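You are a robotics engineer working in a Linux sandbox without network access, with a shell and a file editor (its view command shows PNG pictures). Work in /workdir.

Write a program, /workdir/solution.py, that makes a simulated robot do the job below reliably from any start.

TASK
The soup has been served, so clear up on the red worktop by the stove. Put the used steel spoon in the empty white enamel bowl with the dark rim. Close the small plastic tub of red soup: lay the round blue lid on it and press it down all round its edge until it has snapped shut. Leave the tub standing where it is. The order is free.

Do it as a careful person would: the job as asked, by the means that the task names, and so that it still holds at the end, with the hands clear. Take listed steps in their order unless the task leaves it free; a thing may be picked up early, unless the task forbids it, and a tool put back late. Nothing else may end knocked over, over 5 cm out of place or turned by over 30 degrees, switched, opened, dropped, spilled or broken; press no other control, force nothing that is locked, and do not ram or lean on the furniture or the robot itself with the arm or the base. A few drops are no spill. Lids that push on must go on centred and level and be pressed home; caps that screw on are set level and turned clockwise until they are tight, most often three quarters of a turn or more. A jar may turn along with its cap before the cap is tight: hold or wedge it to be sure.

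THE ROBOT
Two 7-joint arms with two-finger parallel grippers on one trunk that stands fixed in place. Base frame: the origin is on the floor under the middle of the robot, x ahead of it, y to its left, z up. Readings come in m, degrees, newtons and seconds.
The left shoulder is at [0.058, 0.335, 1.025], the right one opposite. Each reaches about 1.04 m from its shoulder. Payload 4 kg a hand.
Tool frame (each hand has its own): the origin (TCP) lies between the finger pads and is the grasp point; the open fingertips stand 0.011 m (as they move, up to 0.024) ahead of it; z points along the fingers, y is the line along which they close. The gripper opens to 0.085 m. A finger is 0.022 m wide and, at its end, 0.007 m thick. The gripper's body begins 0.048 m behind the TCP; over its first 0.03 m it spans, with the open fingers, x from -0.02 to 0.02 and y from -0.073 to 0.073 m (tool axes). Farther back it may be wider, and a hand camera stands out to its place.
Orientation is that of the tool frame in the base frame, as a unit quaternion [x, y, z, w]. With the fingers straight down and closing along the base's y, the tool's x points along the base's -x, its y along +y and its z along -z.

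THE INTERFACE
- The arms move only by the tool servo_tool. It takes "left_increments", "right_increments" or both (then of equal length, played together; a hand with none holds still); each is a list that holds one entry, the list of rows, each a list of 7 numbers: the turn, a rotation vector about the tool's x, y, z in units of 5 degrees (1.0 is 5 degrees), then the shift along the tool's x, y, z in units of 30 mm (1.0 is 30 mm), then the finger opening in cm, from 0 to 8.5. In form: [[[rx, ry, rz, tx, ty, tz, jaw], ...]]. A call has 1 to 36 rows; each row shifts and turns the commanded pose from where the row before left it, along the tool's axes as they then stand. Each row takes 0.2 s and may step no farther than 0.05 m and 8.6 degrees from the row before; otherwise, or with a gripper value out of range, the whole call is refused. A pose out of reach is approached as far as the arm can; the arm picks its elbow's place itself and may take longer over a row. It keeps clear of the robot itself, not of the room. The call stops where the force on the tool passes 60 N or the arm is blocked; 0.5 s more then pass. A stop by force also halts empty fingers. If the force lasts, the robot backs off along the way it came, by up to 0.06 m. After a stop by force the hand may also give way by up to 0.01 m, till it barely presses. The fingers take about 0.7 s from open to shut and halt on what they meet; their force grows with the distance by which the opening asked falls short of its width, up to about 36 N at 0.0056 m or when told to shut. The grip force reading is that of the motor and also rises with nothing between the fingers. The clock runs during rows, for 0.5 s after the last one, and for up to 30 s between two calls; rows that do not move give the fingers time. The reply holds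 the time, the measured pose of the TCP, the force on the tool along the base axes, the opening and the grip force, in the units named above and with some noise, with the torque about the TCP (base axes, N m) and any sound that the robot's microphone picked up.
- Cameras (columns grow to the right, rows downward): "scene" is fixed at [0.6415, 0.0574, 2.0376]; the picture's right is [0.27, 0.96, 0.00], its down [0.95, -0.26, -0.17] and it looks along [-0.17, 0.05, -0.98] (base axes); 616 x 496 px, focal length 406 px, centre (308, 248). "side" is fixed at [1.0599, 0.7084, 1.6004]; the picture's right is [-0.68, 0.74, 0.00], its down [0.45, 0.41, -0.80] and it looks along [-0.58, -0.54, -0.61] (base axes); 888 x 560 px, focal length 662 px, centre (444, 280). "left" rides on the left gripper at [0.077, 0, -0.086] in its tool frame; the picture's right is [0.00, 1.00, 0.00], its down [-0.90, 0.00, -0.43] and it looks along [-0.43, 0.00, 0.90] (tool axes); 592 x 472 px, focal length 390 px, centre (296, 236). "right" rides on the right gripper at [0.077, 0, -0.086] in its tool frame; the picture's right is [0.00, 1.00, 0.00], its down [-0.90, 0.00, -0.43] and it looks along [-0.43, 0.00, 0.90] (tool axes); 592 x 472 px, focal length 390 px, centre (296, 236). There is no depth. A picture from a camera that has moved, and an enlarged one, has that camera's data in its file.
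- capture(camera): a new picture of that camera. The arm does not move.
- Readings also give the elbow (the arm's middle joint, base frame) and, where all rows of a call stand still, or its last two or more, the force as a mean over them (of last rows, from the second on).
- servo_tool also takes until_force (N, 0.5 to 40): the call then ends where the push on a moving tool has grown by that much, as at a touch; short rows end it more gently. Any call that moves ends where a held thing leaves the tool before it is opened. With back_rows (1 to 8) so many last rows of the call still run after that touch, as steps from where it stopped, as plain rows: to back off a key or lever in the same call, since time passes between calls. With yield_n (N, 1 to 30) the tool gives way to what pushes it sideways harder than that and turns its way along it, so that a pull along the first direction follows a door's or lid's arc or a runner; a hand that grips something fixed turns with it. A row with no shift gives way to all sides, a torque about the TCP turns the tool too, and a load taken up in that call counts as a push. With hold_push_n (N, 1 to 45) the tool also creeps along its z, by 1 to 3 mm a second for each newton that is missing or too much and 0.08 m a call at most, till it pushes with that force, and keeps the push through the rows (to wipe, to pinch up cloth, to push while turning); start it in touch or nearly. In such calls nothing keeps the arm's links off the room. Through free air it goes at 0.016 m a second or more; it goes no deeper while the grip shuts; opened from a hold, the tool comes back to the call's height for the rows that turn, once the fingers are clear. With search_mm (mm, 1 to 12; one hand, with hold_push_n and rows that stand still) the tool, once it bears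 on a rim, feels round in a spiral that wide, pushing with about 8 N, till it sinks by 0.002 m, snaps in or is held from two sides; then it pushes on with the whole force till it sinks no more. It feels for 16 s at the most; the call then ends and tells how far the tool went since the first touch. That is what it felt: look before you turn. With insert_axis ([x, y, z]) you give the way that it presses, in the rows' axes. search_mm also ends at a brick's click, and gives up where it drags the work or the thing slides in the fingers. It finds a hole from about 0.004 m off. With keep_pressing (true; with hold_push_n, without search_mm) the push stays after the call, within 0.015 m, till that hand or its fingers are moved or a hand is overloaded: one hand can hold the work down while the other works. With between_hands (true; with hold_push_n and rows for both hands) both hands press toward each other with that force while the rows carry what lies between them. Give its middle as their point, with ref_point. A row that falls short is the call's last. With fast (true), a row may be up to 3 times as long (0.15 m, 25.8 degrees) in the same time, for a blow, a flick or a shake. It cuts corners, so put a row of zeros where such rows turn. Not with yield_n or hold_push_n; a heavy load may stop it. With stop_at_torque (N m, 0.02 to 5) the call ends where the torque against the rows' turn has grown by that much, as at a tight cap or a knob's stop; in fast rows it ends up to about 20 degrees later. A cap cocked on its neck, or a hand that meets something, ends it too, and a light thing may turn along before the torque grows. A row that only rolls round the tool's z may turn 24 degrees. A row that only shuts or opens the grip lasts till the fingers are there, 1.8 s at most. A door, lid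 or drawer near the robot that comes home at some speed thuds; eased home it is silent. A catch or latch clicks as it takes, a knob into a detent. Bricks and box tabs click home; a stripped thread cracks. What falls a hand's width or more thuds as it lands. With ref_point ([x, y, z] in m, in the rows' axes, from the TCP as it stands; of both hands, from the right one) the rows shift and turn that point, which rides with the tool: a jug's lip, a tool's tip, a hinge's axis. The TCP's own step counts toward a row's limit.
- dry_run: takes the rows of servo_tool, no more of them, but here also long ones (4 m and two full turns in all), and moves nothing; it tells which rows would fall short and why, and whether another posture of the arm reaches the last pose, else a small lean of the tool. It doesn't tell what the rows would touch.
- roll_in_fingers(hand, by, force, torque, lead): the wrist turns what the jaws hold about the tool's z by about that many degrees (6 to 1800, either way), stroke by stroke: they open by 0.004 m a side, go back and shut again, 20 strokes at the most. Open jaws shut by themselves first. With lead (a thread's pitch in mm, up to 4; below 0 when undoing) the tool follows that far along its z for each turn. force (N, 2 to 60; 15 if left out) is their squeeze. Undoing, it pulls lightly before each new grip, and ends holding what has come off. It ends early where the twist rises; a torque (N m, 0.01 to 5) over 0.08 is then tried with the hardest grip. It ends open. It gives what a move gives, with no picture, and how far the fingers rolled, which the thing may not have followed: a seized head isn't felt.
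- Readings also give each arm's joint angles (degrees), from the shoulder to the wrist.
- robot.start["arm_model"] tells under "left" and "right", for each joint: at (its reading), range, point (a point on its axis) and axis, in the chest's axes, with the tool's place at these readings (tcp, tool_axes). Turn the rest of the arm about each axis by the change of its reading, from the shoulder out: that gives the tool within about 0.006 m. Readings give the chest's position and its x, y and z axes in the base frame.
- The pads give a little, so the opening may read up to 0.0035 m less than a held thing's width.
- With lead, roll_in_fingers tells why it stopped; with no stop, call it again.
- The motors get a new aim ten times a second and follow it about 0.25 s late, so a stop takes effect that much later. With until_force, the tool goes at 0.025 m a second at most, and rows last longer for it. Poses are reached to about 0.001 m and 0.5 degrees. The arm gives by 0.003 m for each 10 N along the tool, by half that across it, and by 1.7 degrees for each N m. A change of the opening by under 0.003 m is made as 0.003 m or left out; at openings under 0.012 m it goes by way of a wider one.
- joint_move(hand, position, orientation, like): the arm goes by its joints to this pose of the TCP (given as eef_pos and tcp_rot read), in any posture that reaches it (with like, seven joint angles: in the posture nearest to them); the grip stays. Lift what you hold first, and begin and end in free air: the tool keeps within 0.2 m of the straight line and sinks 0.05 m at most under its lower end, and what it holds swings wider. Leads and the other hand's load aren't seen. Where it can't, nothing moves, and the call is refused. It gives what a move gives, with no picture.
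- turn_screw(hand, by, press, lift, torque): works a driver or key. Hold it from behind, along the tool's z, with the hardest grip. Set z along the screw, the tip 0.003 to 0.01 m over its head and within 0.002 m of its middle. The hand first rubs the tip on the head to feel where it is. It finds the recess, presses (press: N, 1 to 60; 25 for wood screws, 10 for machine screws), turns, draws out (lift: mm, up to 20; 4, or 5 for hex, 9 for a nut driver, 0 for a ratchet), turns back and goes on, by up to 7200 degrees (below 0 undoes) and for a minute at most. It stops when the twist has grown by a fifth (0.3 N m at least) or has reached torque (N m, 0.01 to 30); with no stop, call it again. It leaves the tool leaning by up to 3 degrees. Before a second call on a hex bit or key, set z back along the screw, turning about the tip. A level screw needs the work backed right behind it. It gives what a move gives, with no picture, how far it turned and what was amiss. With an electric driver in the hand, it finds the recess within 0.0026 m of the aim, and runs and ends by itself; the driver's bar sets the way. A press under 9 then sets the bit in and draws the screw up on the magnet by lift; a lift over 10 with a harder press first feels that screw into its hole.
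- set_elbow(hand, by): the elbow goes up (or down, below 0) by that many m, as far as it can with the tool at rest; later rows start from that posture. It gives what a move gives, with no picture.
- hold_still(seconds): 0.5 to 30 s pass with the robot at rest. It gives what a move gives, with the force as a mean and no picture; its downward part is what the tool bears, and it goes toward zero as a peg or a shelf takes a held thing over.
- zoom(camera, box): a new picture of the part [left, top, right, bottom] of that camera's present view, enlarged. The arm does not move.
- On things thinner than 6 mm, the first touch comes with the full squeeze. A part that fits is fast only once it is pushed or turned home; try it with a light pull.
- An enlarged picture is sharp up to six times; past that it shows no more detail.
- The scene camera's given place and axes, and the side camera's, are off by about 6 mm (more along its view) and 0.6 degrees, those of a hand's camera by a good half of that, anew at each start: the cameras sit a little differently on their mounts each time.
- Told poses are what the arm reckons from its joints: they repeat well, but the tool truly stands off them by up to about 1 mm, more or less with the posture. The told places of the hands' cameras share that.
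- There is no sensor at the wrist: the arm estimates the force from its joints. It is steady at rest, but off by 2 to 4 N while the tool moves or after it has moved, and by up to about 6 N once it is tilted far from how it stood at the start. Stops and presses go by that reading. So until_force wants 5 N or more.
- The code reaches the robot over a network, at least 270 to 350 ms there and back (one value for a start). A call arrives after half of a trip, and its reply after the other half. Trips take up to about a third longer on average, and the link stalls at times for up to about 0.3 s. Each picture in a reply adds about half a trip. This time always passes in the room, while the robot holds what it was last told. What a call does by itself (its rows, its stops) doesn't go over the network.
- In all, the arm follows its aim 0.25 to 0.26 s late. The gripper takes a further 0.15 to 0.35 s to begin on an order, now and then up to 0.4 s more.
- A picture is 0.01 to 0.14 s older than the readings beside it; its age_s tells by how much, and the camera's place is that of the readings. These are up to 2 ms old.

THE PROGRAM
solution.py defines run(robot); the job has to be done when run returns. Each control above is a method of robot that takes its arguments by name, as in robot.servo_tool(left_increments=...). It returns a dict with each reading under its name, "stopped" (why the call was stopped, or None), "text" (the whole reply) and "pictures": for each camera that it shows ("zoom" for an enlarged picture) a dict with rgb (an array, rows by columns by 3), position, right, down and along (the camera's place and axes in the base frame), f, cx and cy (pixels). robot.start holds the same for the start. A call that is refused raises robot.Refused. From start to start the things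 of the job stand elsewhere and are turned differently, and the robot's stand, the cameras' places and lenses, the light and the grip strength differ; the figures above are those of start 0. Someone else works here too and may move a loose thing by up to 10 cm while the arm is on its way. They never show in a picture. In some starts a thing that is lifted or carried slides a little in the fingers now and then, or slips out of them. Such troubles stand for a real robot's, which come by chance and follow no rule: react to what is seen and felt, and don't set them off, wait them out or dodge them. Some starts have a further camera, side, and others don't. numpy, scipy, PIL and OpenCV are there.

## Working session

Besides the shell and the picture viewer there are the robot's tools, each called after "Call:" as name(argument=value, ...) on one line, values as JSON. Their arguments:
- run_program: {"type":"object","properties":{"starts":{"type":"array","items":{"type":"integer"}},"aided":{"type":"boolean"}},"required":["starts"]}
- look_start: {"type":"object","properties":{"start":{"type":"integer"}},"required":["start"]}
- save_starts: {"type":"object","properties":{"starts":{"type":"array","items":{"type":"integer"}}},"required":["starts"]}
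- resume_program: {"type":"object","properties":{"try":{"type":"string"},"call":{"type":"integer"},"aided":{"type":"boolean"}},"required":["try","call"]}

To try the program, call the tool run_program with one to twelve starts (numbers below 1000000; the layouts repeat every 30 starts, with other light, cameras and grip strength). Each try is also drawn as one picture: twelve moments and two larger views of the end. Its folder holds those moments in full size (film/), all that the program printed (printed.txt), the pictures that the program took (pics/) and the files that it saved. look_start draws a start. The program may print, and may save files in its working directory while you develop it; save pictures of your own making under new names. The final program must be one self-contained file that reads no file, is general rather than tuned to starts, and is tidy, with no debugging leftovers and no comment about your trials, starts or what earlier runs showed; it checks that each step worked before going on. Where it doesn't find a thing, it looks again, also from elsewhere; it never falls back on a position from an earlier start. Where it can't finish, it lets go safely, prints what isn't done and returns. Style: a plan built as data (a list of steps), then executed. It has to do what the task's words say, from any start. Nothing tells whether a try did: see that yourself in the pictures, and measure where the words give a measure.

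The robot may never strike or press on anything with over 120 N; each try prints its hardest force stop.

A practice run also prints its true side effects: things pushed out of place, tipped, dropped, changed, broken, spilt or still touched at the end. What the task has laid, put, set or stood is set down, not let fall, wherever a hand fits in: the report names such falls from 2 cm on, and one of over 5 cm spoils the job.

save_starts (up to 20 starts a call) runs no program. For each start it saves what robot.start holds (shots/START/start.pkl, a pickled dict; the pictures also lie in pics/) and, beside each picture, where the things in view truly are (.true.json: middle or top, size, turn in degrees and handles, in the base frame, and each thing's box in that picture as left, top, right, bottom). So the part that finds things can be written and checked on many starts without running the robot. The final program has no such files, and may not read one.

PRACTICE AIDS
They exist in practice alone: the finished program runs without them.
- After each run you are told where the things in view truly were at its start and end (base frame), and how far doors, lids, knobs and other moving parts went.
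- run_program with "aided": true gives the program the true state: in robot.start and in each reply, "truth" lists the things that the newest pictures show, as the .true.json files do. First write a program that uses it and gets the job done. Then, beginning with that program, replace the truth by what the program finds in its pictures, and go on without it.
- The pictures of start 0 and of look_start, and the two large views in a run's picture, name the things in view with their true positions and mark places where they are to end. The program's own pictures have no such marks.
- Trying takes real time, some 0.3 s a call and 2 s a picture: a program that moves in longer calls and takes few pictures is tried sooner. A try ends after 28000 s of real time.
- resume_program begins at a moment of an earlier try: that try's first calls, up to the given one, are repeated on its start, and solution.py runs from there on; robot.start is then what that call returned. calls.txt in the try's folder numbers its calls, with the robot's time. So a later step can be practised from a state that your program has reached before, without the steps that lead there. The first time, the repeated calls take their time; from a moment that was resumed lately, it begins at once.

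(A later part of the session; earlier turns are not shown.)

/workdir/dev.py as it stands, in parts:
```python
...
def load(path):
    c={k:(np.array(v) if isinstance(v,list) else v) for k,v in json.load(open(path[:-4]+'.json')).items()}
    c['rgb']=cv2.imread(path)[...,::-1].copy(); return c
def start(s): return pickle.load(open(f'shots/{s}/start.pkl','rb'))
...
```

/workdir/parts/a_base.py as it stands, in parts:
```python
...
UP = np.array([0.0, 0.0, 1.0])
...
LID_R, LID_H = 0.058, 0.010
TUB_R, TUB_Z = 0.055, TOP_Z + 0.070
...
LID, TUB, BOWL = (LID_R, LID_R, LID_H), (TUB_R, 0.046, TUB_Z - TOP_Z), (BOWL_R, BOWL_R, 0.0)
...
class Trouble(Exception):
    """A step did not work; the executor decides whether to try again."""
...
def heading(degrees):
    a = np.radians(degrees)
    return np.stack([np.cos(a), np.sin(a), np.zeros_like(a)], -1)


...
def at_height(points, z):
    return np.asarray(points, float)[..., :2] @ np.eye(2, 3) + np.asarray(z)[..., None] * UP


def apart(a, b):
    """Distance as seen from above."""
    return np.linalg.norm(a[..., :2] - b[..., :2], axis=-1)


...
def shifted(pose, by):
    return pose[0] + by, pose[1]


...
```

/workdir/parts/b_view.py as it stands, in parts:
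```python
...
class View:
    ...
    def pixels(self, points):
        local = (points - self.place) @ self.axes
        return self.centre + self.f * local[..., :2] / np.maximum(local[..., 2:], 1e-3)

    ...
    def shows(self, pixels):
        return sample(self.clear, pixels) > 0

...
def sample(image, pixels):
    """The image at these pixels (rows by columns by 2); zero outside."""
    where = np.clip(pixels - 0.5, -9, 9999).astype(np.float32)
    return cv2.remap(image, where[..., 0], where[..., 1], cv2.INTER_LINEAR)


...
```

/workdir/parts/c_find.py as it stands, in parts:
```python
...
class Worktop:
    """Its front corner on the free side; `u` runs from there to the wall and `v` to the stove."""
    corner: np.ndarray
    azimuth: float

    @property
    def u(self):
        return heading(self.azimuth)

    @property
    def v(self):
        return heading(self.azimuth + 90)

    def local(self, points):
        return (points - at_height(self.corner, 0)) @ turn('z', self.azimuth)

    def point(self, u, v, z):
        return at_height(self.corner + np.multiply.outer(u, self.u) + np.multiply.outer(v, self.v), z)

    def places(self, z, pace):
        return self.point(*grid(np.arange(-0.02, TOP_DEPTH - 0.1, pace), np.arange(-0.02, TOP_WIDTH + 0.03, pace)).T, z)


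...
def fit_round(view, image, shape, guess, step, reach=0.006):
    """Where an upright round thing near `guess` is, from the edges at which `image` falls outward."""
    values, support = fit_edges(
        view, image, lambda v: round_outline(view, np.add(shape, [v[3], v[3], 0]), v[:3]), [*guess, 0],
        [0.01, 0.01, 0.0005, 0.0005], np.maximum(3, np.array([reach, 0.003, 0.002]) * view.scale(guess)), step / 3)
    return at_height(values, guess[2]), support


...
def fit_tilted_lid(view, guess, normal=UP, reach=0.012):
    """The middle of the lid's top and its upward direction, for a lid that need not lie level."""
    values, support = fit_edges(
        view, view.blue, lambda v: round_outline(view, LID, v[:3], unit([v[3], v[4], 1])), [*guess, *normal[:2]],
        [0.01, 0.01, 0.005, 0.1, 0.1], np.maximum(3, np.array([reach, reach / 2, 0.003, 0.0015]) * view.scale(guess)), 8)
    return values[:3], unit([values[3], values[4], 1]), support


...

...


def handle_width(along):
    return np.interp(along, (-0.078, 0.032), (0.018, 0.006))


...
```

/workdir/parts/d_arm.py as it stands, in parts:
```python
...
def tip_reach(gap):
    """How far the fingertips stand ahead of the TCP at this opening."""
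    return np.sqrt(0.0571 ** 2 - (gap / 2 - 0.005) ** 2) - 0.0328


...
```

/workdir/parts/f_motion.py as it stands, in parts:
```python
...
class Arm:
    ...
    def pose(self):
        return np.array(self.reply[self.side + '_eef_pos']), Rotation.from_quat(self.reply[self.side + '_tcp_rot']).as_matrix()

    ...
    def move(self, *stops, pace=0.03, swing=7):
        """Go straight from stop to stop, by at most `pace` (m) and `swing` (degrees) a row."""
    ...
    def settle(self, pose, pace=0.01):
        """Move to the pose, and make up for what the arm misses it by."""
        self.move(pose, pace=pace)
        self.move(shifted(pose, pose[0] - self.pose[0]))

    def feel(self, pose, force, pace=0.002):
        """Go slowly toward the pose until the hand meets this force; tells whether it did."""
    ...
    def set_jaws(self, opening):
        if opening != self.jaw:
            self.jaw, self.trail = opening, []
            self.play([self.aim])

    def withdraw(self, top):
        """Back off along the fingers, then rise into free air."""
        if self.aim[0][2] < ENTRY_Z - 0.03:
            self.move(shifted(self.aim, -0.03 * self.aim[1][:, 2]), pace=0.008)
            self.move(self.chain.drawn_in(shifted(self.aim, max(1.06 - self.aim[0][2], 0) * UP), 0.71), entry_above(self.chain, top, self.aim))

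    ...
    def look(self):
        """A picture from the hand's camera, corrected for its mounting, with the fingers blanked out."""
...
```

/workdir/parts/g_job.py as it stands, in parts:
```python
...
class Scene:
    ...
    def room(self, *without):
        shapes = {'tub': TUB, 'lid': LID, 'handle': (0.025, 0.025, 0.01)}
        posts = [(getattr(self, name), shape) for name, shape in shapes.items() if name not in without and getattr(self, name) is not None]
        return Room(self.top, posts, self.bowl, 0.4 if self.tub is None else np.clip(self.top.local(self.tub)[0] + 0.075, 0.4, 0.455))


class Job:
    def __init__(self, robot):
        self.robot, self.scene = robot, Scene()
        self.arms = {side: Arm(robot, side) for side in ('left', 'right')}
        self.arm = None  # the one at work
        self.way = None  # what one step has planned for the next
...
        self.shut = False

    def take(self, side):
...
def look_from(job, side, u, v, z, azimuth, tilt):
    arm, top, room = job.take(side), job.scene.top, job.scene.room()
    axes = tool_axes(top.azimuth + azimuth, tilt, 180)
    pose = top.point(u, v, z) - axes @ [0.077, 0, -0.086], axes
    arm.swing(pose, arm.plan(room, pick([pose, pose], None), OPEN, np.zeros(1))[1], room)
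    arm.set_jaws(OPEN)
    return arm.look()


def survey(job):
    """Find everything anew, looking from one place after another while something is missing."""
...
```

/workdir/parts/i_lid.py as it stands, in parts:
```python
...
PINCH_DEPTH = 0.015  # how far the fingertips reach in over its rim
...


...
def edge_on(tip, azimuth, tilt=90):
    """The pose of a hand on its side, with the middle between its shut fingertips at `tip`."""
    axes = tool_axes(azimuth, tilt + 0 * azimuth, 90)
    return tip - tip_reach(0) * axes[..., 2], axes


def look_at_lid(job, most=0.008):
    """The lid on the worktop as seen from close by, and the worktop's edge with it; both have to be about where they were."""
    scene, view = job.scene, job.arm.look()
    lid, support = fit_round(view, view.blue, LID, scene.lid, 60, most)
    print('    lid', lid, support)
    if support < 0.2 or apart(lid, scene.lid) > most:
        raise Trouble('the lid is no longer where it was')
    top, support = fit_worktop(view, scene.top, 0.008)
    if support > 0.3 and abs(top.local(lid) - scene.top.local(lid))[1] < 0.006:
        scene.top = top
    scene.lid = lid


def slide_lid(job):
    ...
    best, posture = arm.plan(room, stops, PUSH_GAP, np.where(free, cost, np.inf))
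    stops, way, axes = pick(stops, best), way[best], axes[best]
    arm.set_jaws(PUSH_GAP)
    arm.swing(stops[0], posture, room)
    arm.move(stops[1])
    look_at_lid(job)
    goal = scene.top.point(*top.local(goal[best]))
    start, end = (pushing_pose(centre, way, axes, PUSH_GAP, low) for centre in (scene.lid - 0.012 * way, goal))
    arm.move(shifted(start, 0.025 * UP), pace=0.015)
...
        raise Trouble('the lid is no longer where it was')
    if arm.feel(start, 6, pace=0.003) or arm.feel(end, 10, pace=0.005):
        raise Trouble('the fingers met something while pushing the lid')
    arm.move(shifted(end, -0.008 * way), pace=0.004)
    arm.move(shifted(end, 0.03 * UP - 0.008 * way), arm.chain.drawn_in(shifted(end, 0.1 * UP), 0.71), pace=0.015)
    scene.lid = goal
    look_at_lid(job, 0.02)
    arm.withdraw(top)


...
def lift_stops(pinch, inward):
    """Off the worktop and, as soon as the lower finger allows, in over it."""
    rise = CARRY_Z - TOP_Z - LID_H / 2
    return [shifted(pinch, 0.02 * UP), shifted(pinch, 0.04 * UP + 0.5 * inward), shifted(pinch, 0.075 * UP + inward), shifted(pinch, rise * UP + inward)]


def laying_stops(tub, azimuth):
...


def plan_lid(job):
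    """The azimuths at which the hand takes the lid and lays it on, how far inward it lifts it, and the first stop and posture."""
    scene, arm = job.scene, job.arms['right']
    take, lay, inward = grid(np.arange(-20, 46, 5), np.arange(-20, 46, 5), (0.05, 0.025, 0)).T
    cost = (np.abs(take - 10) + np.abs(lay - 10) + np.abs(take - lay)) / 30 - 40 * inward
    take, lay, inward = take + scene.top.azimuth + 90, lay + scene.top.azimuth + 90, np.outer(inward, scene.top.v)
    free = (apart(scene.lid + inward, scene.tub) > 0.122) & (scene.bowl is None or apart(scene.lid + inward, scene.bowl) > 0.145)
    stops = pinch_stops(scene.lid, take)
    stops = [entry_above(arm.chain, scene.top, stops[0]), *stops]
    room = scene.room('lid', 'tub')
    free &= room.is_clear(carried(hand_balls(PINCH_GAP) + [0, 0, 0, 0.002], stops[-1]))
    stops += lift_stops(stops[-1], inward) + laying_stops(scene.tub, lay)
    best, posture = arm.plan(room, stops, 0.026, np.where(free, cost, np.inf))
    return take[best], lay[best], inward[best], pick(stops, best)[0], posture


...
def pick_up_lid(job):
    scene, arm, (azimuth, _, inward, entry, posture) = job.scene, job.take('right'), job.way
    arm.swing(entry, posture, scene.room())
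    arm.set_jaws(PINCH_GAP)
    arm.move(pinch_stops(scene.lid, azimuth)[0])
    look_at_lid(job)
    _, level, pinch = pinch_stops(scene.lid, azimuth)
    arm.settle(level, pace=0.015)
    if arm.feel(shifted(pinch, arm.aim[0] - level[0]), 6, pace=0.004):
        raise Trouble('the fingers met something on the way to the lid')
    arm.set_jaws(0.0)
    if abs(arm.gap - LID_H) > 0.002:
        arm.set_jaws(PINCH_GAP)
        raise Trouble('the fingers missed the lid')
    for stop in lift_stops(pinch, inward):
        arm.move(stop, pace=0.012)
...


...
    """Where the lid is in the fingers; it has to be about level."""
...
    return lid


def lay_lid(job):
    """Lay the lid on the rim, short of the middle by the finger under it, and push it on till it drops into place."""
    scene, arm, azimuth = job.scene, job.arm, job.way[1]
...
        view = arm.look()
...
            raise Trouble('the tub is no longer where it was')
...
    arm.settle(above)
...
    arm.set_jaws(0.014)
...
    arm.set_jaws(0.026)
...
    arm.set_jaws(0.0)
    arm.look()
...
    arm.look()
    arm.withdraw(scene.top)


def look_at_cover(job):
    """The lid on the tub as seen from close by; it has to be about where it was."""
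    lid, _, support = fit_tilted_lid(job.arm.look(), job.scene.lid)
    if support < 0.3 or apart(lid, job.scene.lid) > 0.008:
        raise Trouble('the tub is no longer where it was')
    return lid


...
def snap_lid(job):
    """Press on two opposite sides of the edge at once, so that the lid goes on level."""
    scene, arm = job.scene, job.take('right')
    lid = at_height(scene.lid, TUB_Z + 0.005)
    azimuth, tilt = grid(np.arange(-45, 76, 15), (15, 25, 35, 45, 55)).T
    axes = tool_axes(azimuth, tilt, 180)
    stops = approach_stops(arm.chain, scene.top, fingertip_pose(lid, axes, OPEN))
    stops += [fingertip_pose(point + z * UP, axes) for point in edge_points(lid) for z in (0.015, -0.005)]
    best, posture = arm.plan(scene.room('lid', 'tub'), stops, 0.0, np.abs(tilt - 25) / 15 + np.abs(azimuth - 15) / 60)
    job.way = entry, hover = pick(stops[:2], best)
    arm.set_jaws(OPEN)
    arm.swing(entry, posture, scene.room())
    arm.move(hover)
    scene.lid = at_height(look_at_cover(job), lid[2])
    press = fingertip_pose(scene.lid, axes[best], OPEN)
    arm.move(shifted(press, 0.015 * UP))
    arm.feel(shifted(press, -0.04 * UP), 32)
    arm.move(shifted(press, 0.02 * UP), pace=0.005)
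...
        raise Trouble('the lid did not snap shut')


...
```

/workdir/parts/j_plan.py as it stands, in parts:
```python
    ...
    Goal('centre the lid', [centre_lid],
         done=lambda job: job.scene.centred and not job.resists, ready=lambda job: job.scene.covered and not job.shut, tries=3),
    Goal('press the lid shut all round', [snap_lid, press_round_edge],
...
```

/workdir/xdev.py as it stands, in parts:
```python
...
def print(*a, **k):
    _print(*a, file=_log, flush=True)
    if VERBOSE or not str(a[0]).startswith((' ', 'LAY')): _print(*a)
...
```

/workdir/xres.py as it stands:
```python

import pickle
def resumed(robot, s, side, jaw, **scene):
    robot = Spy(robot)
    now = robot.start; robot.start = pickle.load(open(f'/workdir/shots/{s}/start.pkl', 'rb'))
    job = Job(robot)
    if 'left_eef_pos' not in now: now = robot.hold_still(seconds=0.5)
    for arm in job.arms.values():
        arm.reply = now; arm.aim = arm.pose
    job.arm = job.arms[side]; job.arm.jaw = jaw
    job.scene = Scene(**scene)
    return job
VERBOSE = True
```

```bash
cd /workdir; python3 - <<'E'
p='parts/i_lid.py'; s=open(p).read()
s=s.replace("CARRY_Z = 1.015\n","CARRY_Z = 1.06  # high enough for the lid to clear the tub even if it sags in the fingers\n")
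s=s.replace("""    arm.move(shifted(start, 0.025 * UP), pace=0.015)
    look_at_lid(job)
""","""    arm.move(shifted(start, 0.025 * UP), pace=0.015)
    if not shows_lid(arm.look(), scene.lid):
        raise Trouble('the lid is no longer where it was')
""")
s=s.replace("""    print('    lid', lid, support)
    if support < 0.12 or""","""    print('    lid', lid, support)
    if support < 0.2 or""")
a=s.index("def laying_stops"); b=s.index("def plan_lid")
s=s[:a]+'''def laying_stops(tub, azimuth):
    """High and low over the tub; the lid on its rim and the lower finger just outside it; that finger lowered; drawn
    back; and pushing the lid on, while rising with its near edge."""
    stops = ((LID_R + 0.01, CARRY_Z, 92), (LID_R + 0.01, TUB_Z + 0.035, 92), (LID_R, TUB_Z + 0.007, 92),
             (LID_R, TUB_Z - 0.003, 87), (LID_R + 0.027, TUB_Z - 0.003, 87), (LID_R - 0.002, TUB_Z + 0.003, 87))
    return [edge_on(at_height(tub - radius * heading(azimuth), z + 0 * azimuth), azimuth, tilt) for radius, z, tilt in stops]


'''+s[b:]
s=s.replace("""    for stop in lift_stops(pinch, inward):
        arm.move(stop, pace=0.012)
""","""    for stop in lift_stops(pinch, inward):
        arm.move(stop, pace=0.012)
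    lid_in_hand(arm, arm.look())


def lid_in_hand(arm, view):
    \"\"\"Where the lid is in the fingers; it has to be about level.\"\"\"
    lid, normal, support = fit_tilted_lid(view, arm.pose[0] + arm.pose[1][:, 2] * (tip_reach(0) + LID_R - PINCH_DEPTH) + 0.003 * UP)
    if not arm.holds or support < 0.55 or normal[2] < np.cos(np.radians(12)):
        raise Trouble('the lid has slipped in the fingers')
    return lid
""")
a=s.index("def lay_lid"); b=s.index("def look_at_cover")
s=s[:a]+'''def lay_lid(job):
    """Lay the lid on the rim, short of the middle by the finger under it, and push it on till it drops into place."""
    scene, arm, azimuth = job.scene, job.arm, job.way[1]
    for stop in laying_stops(scene.tub, azimuth)[:2]:
        arm.move(stop, pace=0.015, swing=4)
        view = arm.look()
        lid = lid_in_hand(arm, view)
        tub, support = fit_round(view, view.pale, TUB, scene.tub, 50, 0.01)
        print('LAY', lid, tub, support, (lid - arm.pose[0]) @ arm.pose[1])
        if support < 0.3 or apart(tub, scene.tub) > 0.01:
            raise Trouble('the tub is no longer where it was')
    across = heading(azimuth + 90)
    stops = laying_stops(tub - across * ((lid - arm.pose[0]) @ across), azimuth)[2:]
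    above = shifted(stops[0], 0.02 * UP)
    arm.settle(above)
    down, lowered, back, pushed = (shifted(stop, arm.aim[0] - above[0]) for stop in stops)
    arm.feel(down, 6)
    arm.set_jaws(0.014)
    arm.move(lowered, pace=0.002, swing=1)
    arm.set_jaws(0.026)
    arm.move(back, pace=0.004)
    arm.set_jaws(0.0)
    arm.look()
    arm.move(pushed, pace=0.0015)
    arm.look()
    arm.withdraw(scene.top)


'''+s[b:]
s=s.replace("    stops += lift_stops(stops[-1], inward) + laying_stops(scene.tub, lay)\n","    stops += lift_stops(stops[-1], inward) + laying_stops(scene.tub, lay)\n")
s=s.replace("""    if 'snap' not in arm.heard:
        raise""","""    job.resists = 'snap' not in arm.heard
    if job.resists:
        raise""")
s=s.replace("""    arm.look()
    arm.move(hover, entry)
""","""    arm.look()
    arm.move(hover, entry)
    job.resists = False
""")
open(p,'w').write(s)

p='parts/c_find.py'; s=open(p).read()
s=s.replace("def handle_width(along):",'''def shows_lid(view, lid):
    """Whether what the picture shows of this place is blue inside the lid's edge and not outside it."""
    rings = view.pixels(lid + np.multiply.outer((0.5, 0.85, 1.25), LID_R * heading(np.arange(0, 360, 5))))
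    agrees = (sample(view.blue, rings) > 5) == np.array([[True], [True], [False]])
    return (view.shows(rings) & ~agrees).sum() <= 0.15 * view.shows(rings).sum()


def handle_width(along):''')
open(p,'w').write(s)

p='parts/g_job.py'; s=open(p).read()
s=s.replace("""    @property
    def centred(self):
        return self.covered and apart(self.lid, self.tub) < 0.006 and self.lid_up[2] > np.cos(np.radians(3))
""","""    @property
    def centred(self):
        return self.covered and apart(self.lid, self.tub) < 0.007
""")
s=s.replace("0.4 if self.tub is None else max(0.4, self.top.local(self.tub)[0] + 0.075))","0.4 if self.tub is None else np.clip(self.top.local(self.tub)[0] + 0.075, 0.4, 0.455))")
s=s.replace("        self.shut = False\n","        self.resists = False  # the lid would not snap as it lies\n        self.shut = False\n")
open(p,'w').write(s)
p='parts/j_plan.py'; s=open(p).read()
s=s.replace("done=lambda job: job.scene.centred, ready","done=lambda job: job.scene.centred and not job.resists, ready")
open(p,'w').write(s)
E
cat > x5.py <<'E'
SHOW = ('soup tub', 'soup tub lid')
def run(robot):
    job = resumed(robot, 3, 'right', 0.0, top=Worktop(np.array([0.4673, -0.0512, 0.91]), -44.9), tub=np.array([0.7557, -0.1932, 0.98]))
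    arm = job.arm; az = 60.08; ahead = heading(az); tub = job.scene.tub
    job.arms['left'].resting = True
    arm.settle(edge_on(at_height(tub - 0.082 * ahead, 0.977), az, 87))
    arm.move(shifted(arm.aim, 0.74 * (0.026 * ahead + 0.006 * UP)), pace=0.002)
    arm.withdraw(job.scene.top)
    survey(job)
    try: snap_lid(job)
    except Trouble as t: print(t)
    job.arm.move(shifted(job.arm.aim, 0.05 * UP)); job.arm.look()
E
./build.sh xdev.py xres.py x5.py; export OMP_NUM_THREADS=1; cat > t_u.py <<'E'
exec(''.join(open(f).read() for f in sorted(__import__('glob').glob('parts/*.py'))))
import dev, glob, json
for s,lid in ((4,(0.549,-0.011,0.92)),(21,(0.624,-0.086,0.92)),(16,(0.566,-0.099,0.92))):
    class R: start=dev.start(s)
    job=Job(R); arm=job.arms['right']; lid=np.array(lid)
    for p in sorted(glob.glob(f'runs/034_start{s}/pics/*right.png'))[1:5]:
        c=dev.load(p); A=np.array([c['right'],c['down'],c['along']]).T
        M=np.array([[0,1,0],[-0.9,0,-0.43],[-0.43,0,0.9]]).T; Rt=Rotation.from_matrix(A@M.T)
        arm.reply={'right_eef_pos':c['position']-Rt.apply([0.077,0,-0.086]),'right_tcp_rot':Rt.as_quat(),'right_finger_gap':0.045}
        R.capture=lambda camera: {'pictures':{'right':c}}
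        v=arm.look()
        print(s,p[-13:],shows_lid(v,lid),[int(shows_lid(v,lid+d*heading(a))) for d in (0.004,0.02,0.05) for a in range(0,360,90)])
E
python3 t_u.py
```

```text
4 046_right.png True [1, 1, 1, 1, 1, 1, 1, 1, 0, 0, 0, 0]
4 049_right.png True [1, 1, 1, 1, 1, 1, 0, 1, 0, 0, 0, 0]
4 064_right.png True [1, 1, 1, 1, 1, 1, 1, 1, 0, 0, 0, 0]
4 066_right.png True [1, 1, 1, 1, 1, 1, 0, 1, 0, 0, 0, 0]
21 013_right.png True [1, 1, 1, 1, 0, 0, 0, 0, 0, 0, 0, 0]
21 018_right.png True [1, 1, 1, 1, 1, 1, 0, 0, 0, 0, 1, 1]
21 049_right.png True [1, 1, 1, 1, 0, 1, 1, 1, 0, 0, 0, 0]
21 051_right.png True [1, 1, 1, 1, 1, 1, 0, 1, 0, 0, 0, 0]
16 066_right.png True [1, 1, 1, 1, 1, 1, 1, 1, 0, 0, 0, 0]
16 068_right.png True [1, 1, 1, 1, 1, 1, 0, 0, 0, 0, 0, 0]
16 082_right.png True [1, 1, 1, 1, 1, 1, 1, 1, 0, 0, 0, 0]
16 084_right.png True [1, 1, 1, 1, 1, 1, 0, 0, 0, 0, 0, 0]
```

Call:
resume_program(try="024_start3", call=65, aided=true)

```text
start 3: the program ran to its end; ended at 198 s after 18 calls; force stops 0; side effects: none; picture: runs/036_start3/film.png
truly, at the start (base frame, m): spoon middle [0.603, 0.026, 0.914], turned 38.0 degrees; enamel bowl middle [0.841, -0.03, 0.953], turned 46.0 degrees; soup tub middle [0.757, -0.193, 0.945], turned 17.0 degrees; soup tub lid middle [0.636, -0.099, 0.915], turned -135.0 degrees
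truly, at the end (base frame, m): spoon middle [0.864, -0.05, 0.966], turned 134.0 degrees; enamel bowl middle [0.841, -0.03, 0.953], turned 46.0 degrees; soup tub middle [0.758, -0.193, 0.945], turned 17.0 degrees; soup tub lid middle [0.756, -0.198, 0.982], turned -137.0 degrees; shaker cap middle [0.88, -0.35, 1.04], turned -135.0 degrees; sugar shaker middle [0.88, -0.35, 0.977], turned -135.0 degrees; spoon rest middle [0.986, -0.244, 0.922], turned -135.0 degrees; stove-side top drawer middle [0.761, -0.05, 0.768], slid to 0.0 (shut 0.0, open 0.41)
truly, parts that move: stove-side top drawer slides from 0 (shut) to 410 (open) mm: 0 at the start, 0 to 0 on the way, 0 at the end; stove-side second drawer slides from 0 (shut) to 410 (open) mm: 0 at the start, 0 to 0 on the way, 0 at the end
  #3 servo_tool r t=154 [0.7118, -0.2686, 0.9821] F [-3.5, 0.6, 1.8] gap 0.0 [ -17   58   10   87 -100   90 -126]
  #4 servo_tool r t=155 [0.6968, -0.2946, 0.9836] F [-0.9, 1.0, 0.7] gap 0.0 [ -19   57   11   88  -98   92 -126]
  #5 servo_tool r t=158 [0.6962, -0.2947, 1.16] F [-3.9, 0.7, 1.8] gap 0.0 [ -19   40   11   83  -95   91 -147]
  #6 joint_move r t=167 [0.3, -0.4797, 1.2004] F [-0.5, 2.8, -0.1] gap 0.0 [ 14 -23  34  95   6  85  21]
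  #7 joint_move l t=171 [0.5899, 0.109, 1.2954] F [-0.2, -2.2, 4.2] gap 0.0853 [ -3  12 -18  64 -19  67  32]
  #8 capture left tub [0.757, -0.193, 0.945] y17.0 t0 [0.91, 0.98]
    fit_worktop -> (Worktop(corner=array([ 0.4695, -0.0525,  0.91  ]), azimuth=np.float64(-45.00174177197583)), 1.000)
    find_bowl -> [ 0.8444 -0.0305  0.994 ]
    fit_spoon -> (Spoon(centre=array([0.5368, 0.0283, 0.91  ]), azimuth=np.float64(45.23545088301963)), 0.283)
    handle score 0.8818859
    find_handle -> [ 0.9203 -0.1038  1.0166]
    fit_tilted_lid -> ([ 0.7569 -0.1987  0.9851], [-0.0385 -0.086   0.9956], 1.000)
    find_lid -> ([ 0.7569 -0.1987  0.9851], [-0.0385 -0.086   0.9956])
    find_tub_under -> [ 0.759  -0.1911  0.98  ]
  #9 joint_move l t=176 [0.2998, 0.4806, 1.1997] F [-3.0, -1.3, 4.3] gap 0.0853 [-46 -15   2  94 -15  87  47]
  #10 servo_tool r t=178 [0.3, -0.4799, 1.2002] F [-1.5, 2.3, 2.4] gap 0.0853 [ 14 -23  34  95   6  85  21]
  #11 joint_move r t=184 [0.6002, -0.0634, 1.1597] F [-0.3, 1.9, 3.0] gap 0.0853 [ 37  24  -6  65  33  73 -62]
  #12 servo_tool r t=186 [0.7594, -0.1992, 1.0972] F [-1.6, 3.8, -0.5] gap 0.0853 [ 15  36  -8  57  28  60 -43]
  #13 capture right tub [0.757, -0.193, 0.945] y17.0 t0 [0.91, 0.98]; lid [0.755, -0.198, 0.982] y-136.0 t4 [0.971, 0.993]
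    fit_tilted_lid -> ([ 0.756  -0.1978  0.9868], [-0.0425 -0.0651  0.997 ], 1.000)
  #14 servo_tool r t=188 [0.7579, -0.1974, 1.0134] F [-0.9, 2.2, 3.1] gap 0.0853 [ 16  38  -5  70  31  47 -50]
  #15 servo_tool r t=194 [0.7626, -0.1937, 1.0019] F [-2.0, 1.3, 3.7] gap 0.0857 [ 16  37  -3  74  31  40 -53] stopped in row 26 (right hand): the force on the tool changed by as much as was asked; the
  #16 servo_tool r t=196 [0.7618, -0.194, 1.0158] F [-0.5, 2.6, -1.4] gap 0.0853 [ 16  37  -4  72  31  42 -52]
the lid did not snap shut
  #17 servo_tool r t=197 [0.7595, -0.1964, 1.0659] F [1.3, 3.6, 1.1] gap 0.0853 [ 15  34  -6  67  28  49 -47]
  #18 capture right tub [0.758, -0.193, 0.945] y17.0 t0 [0.91, 0.98]; lid [0.756, -0.198, 0.982] y-137.0 t4 [0.971, 0.993]
```

```bash
cd /workdir && ls && ls parts && cat build.sh && wc -l parts/* && cat parts/a_* parts/b_*
```

```text
__pycache__
build.sh
dev.py
ex.py
kin.py
lib0.py
log.txt
mont.py
par.sh
parts
pics
runs
shots
show.sh
solution.py
start0
t_b.py
t_cal.py
t_cal2.py
t_col.py
t_find.py
t_plan.py
t_plan2.py
t_sim.py
t_sim_hooks.py
t_sw.py
t_u.py
t_why.py
tab.py
tmp
x1.py
x2.py
x3.py
x4.py
x5.py
xdev.py
xres.py
a_base.py
b_view.py
c_find.py
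d_arm.py
e_spoonplan.py
f_motion.py
g_job.py
h_spoon.py
i_lid.py
j_plan.py
#!/bin/bash
# build.sh extra.py ... : concatenates the parts and the extras
cd /workdir; cat parts/*.py "$@" > solution.py; python3 -m py_compile solution.py
   89 parts/a_base.py
  115 parts/b_view.py
  235 parts/c_find.py
  148 parts/d_arm.py
  116 parts/e_spoonplan.py
  154 parts/f_motion.py
  116 parts/g_job.py
   95 parts/h_spoon.py
  260 parts/i_lid.py
   66 parts/j_plan.py
 1394 total
"""Clear up after the soup: put the spoon in the enamel bowl and snap the lid onto the tub.

The fixed camera gives a first idea of where things are, and the hand cameras, calibrated on their own finger
pads, give the exact places. Every move is first simulated with a model of the arm and the furniture. The lid
is too wide for the jaws, so it is slid part way over the worktop's free edge and taken by its faces.
"""
import copy
from dataclasses import dataclass

import cv2
import numpy as np
from scipy.spatial.transform import Rotation

UP = np.array([0.0, 0.0, 1.0])

# Sizes (m). A round thing's shape is its radius at the top, its radius at the foot and its height.
TOP_Z, TOP_THICK, TOP_WIDTH, TOP_DEPTH = 0.91, 0.04, 0.41, 0.66
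LID_R, LID_H = 0.058, 0.010
TUB_R, TUB_Z = 0.055, TOP_Z + 0.070
BOWL_R, BOWL_Z = 0.076, TOP_Z + 0.084
LID, TUB, BOWL = (LID_R, LID_R, LID_H), (TUB_R, 0.046, TUB_Z - TOP_Z), (BOWL_R, BOWL_R, 0.0)
OPEN = 0.085


class Trouble(Exception):
    """A step did not work; the executor decides whether to try again."""


# ---------------------------------------------------------------- geometry

def unit(v):
    v = np.asarray(v, float)
    return v / (np.linalg.norm(v, axis=-1, keepdims=True) + 1e-15)


def heading(degrees):
    a = np.radians(degrees)
    return np.stack([np.cos(a), np.sin(a), np.zeros_like(a)], -1)


def bearing(v):
    return np.degrees(np.arctan2(v[..., 1], v[..., 0]))


def wrap(degrees):
    return (degrees + 180) % 360 - 180


def at_height(points, z):
    return np.asarray(points, float)[..., :2] @ np.eye(2, 3) + np.asarray(z)[..., None] * UP


def apart(a, b):
    """Distance as seen from above."""
    return np.linalg.norm(a[..., :2] - b[..., :2], axis=-1)


def grid(*values):
    """All combinations of the values, one to a row."""
    return np.stack(np.meshgrid(*values, indexing='ij'), -1).reshape(-1, len(values))


def turn(axis, degrees):
    return Rotation.from_rotvec(np.radians(degrees)[..., None] * np.eye(3)['xyz'.index(axis)]).as_matrix()


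def turned(axes, v):
    return (axes @ np.asarray(v, float)[..., None])[..., 0]


def tool_axes(azimuth, tilt, roll):
    """Fingers `tilt` degrees from straight down, toward `azimuth`. Roll 180 has the camera on top, 90 on the left."""
    return turn('z', azimuth) @ turn('y', 180 - tilt) @ turn('z', roll)


def between(a, b, pace, swing):
    """Evenly spaced poses after pose a up to pose b. A pose is a position and axes, or arrays of them."""
    rotation = Rotation.from_matrix(np.swapaxes(a[1], -1, -2) @ b[1]).as_rotvec()
    count = max(np.linalg.norm(b[0] - a[0], axis=-1).max() / pace, np.degrees(np.linalg.norm(rotation, axis=-1)).max() / swing)
    shares = np.linspace(0, 1, int(count - 1e-6) + 2)[1:]
    return [(a[0] + t * (b[0] - a[0]), a[1] @ Rotation.from_rotvec(t * rotation).as_matrix()) for t in shares]


def shifted(pose, by):
    return pose[0] + by, pose[1]


def pick(poses, which):
    return [(position[which], axes[which]) for position, axes in poses]


# ---------------------------------------------------------------- pictures

class View:
    """A picture with its camera, and the colour measures that tell the things apart."""

    def __init__(self, picture):
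        red, green, blue = cv2.split(np.asarray(picture['rgb'], np.float32))
        total = red + green + blue + 20
        self.pale = np.minimum(np.minimum(red, green), blue)
        self.blue = blue - red
        self.warm = (red - green) / total
        self.crimson = (red - 2 * green + blue - 2 * np.abs(green - blue)) / total
        self.clear = np.pad(np.ones(np.subtract(red.shape, 4), np.uint8), 2)
        self.place = np.array(picture['position'], float)
        self.axes = Rotation.from_matrix(np.array([picture[k] for k in ('right', 'down', 'along')]).T).as_matrix()
        self.f = picture['f']
        self.centre = np.array([picture['cx'], picture['cy']], float)

    def remounted(self, mount):
        """The same picture with the camera shifted (m) and turned (rad) in its own axes."""
        other = copy.copy(self)
        other.place = self.place + self.axes @ mount[:3]
        other.axes = self.axes @ Rotation.from_rotvec(mount[3:]).as_matrix()
        return other

    def pixels(self, points):
        local = (points - self.place) @ self.axes
        return self.centre + self.f * local[..., :2] / np.maximum(local[..., 2:], 1e-3)

    def hide(self, corners):
        """Leave out of account what lies behind the convex body with these corners."""
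        cv2.fillConvexPoly(self.clear, cv2.convexHull(self.pixels(corners).round().astype(np.int32)), 0)

    def shows(self, pixels):
        return sample(self.clear, pixels) > 0

    def scale(self, point):
        """Pixels to the metre at this point."""
        return self.f / max((point - self.place) @ self.axes[:, 2], 0.02)


def sample(image, pixels):
    """The image at these pixels (rows by columns by 2); zero outside."""
    where = np.clip(pixels - 0.5, -9, 9999).astype(np.float32)
    return cv2.remap(image, where[..., 0], where[..., 1], cv2.INTER_LINEAR)


def contrast(view, image, points, outward, most):
    """For each row of edge points, how much higher `image` is just inside than just outside (at most 1)."""
    scores = []
    for rows in np.array_split(points, len(points) // 2000 + 1):
        inside, outside = view.pixels(rows - outward), view.pixels(rows + outward)
        step = np.clip((sample(image, inside) - sample(image, outside)) / most, -0.5, 1)
        scores.append((step * view.shows(inside) * view.shows(outside)).mean(1))
    return np.concatenate(scores)


def in_picture(view, points, along, outward):
    """Edge points with the edge's direction and a direction off the thing, as pixels and normals to the edge."""
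    pixels = view.pixels(points)
    along, outward = (view.pixels(points + 1e-4 * way) - pixels for way in (along, outward))
    across = unit(along[:, ::-1] * [1, -1])
    return pixels, across * np.sign((across * outward).sum(1, keepdims=True))


def fit_edges(view, image, outline, guess, spread, reaches, least_step):
    """Fit a shape to the edges at which `image` falls from inside to outside.

    outline(values) gives the shape's edge in the picture, and `spread` how far each value may be off the
    guess. Returns the values and the share of the edge in view that the picture bears out.
    """
    guess, spread = np.asarray(guess, float), np.asarray(spread, float)
    values = guess
    for reach in reaches:
        points, outward = outline(values)
        pace = max(0.5, reach / 16)
        offsets = np.arange(-reach - 2 * pace, reach + 2.5 * pace, pace)
        rays = points[:, None] + offsets[:, None] * outward[:, None]
        profile = sample(cv2.GaussianBlur(image, (0, 0), max(0.6, pace)), rays)
        fall = profile[:, :-4] - profile[:, 4:]
        peak = np.clip((fall * (1 - 0.5 * (offsets[2:-2] / reach) ** 2)).argmax(1), 1, fall.shape[1] - 2)
        before, top, after = (fall[np.arange(len(fall)), peak + k] for k in (-1, 0, 1))
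        vertex = np.clip(0.5 * (before - after) / np.minimum(before - 2 * top + after, -1e-9), -1, 1)
        exists = outward.any(1)
        in_view = exists & view.shows(rays).all(1)
        good = in_view & (top > least_step)
        if good.sum() < 8:
            return values, 0.0
        miss = (offsets[peak + 2] + vertex * pace)[good]
        slope = np.stack([((outline(values + 1e-4 * step)[0] - points) * outward).sum(1)[good] * 1e4
                          for step in np.diag(spread)], 1)
        change = np.zeros(len(values))
        for width in np.geomspace(reach, max(0.4, reach / 5), 10):
            weighted = slope.T / (width ** 2 + (miss - slope @ change) ** 2)
            change = np.linalg.solve(weighted @ slope + np.eye(len(values)), weighted @ miss - (values - guess) / spread)
        values = values + change * spread
    return values, (np.abs(miss - slope @ change) < 0.4 * reach).sum() / max(in_view.sum(), 0.7 * exists.sum())


def calibrate(view, pose, gap):
    """The mounting error of a hand camera, from the light strips on the sides of its open finger pads."""
    x, inner, outer, near, far = 0.011, gap / 2 + 0.0015, gap / 2 + 0.0067, -0.0265, 0.0078
    long, short = np.linspace(near + 0.002, far - 0.002, 12), np.linspace(inner + 0.001, outer - 0.001, 6)
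    edges = [([x, side * y, z], [0, side * out, 0]) for side in (-1, 1)
             for y, out in ((inner, -1), (outer, 1)) for z in long]
    edges += [([x, side * y, z], [0, 0, out]) for side in (-1, 1) for z, out in ((near, -1), (far, 1)) for y in short]
    points, outward = (turned(pose[1], part) for part in zip(*edges))
    points, along = points + pose[0], np.cross(pose[1][:, 0], outward)
    shifts = grid(*[np.linspace(-0.009, 0.009, 19)] * 2, np.linspace(-0.014, 0.014, 15))
    scores = contrast(view, np.log(view.pale + 20), points - turned(view.axes, shifts)[:, None], 0.0012 * outward, 0.6)
    mount, support = fit_edges(view, view.pale, lambda m: in_picture(view.remounted(m), points, along, outward),
                               [*shifts[scores.argmax()], 0, 0, 0], [0.01] * 3 + [0.003] * 3, (6, 3, 2.5), 10)
    return mount if support > 0.8 else None
```

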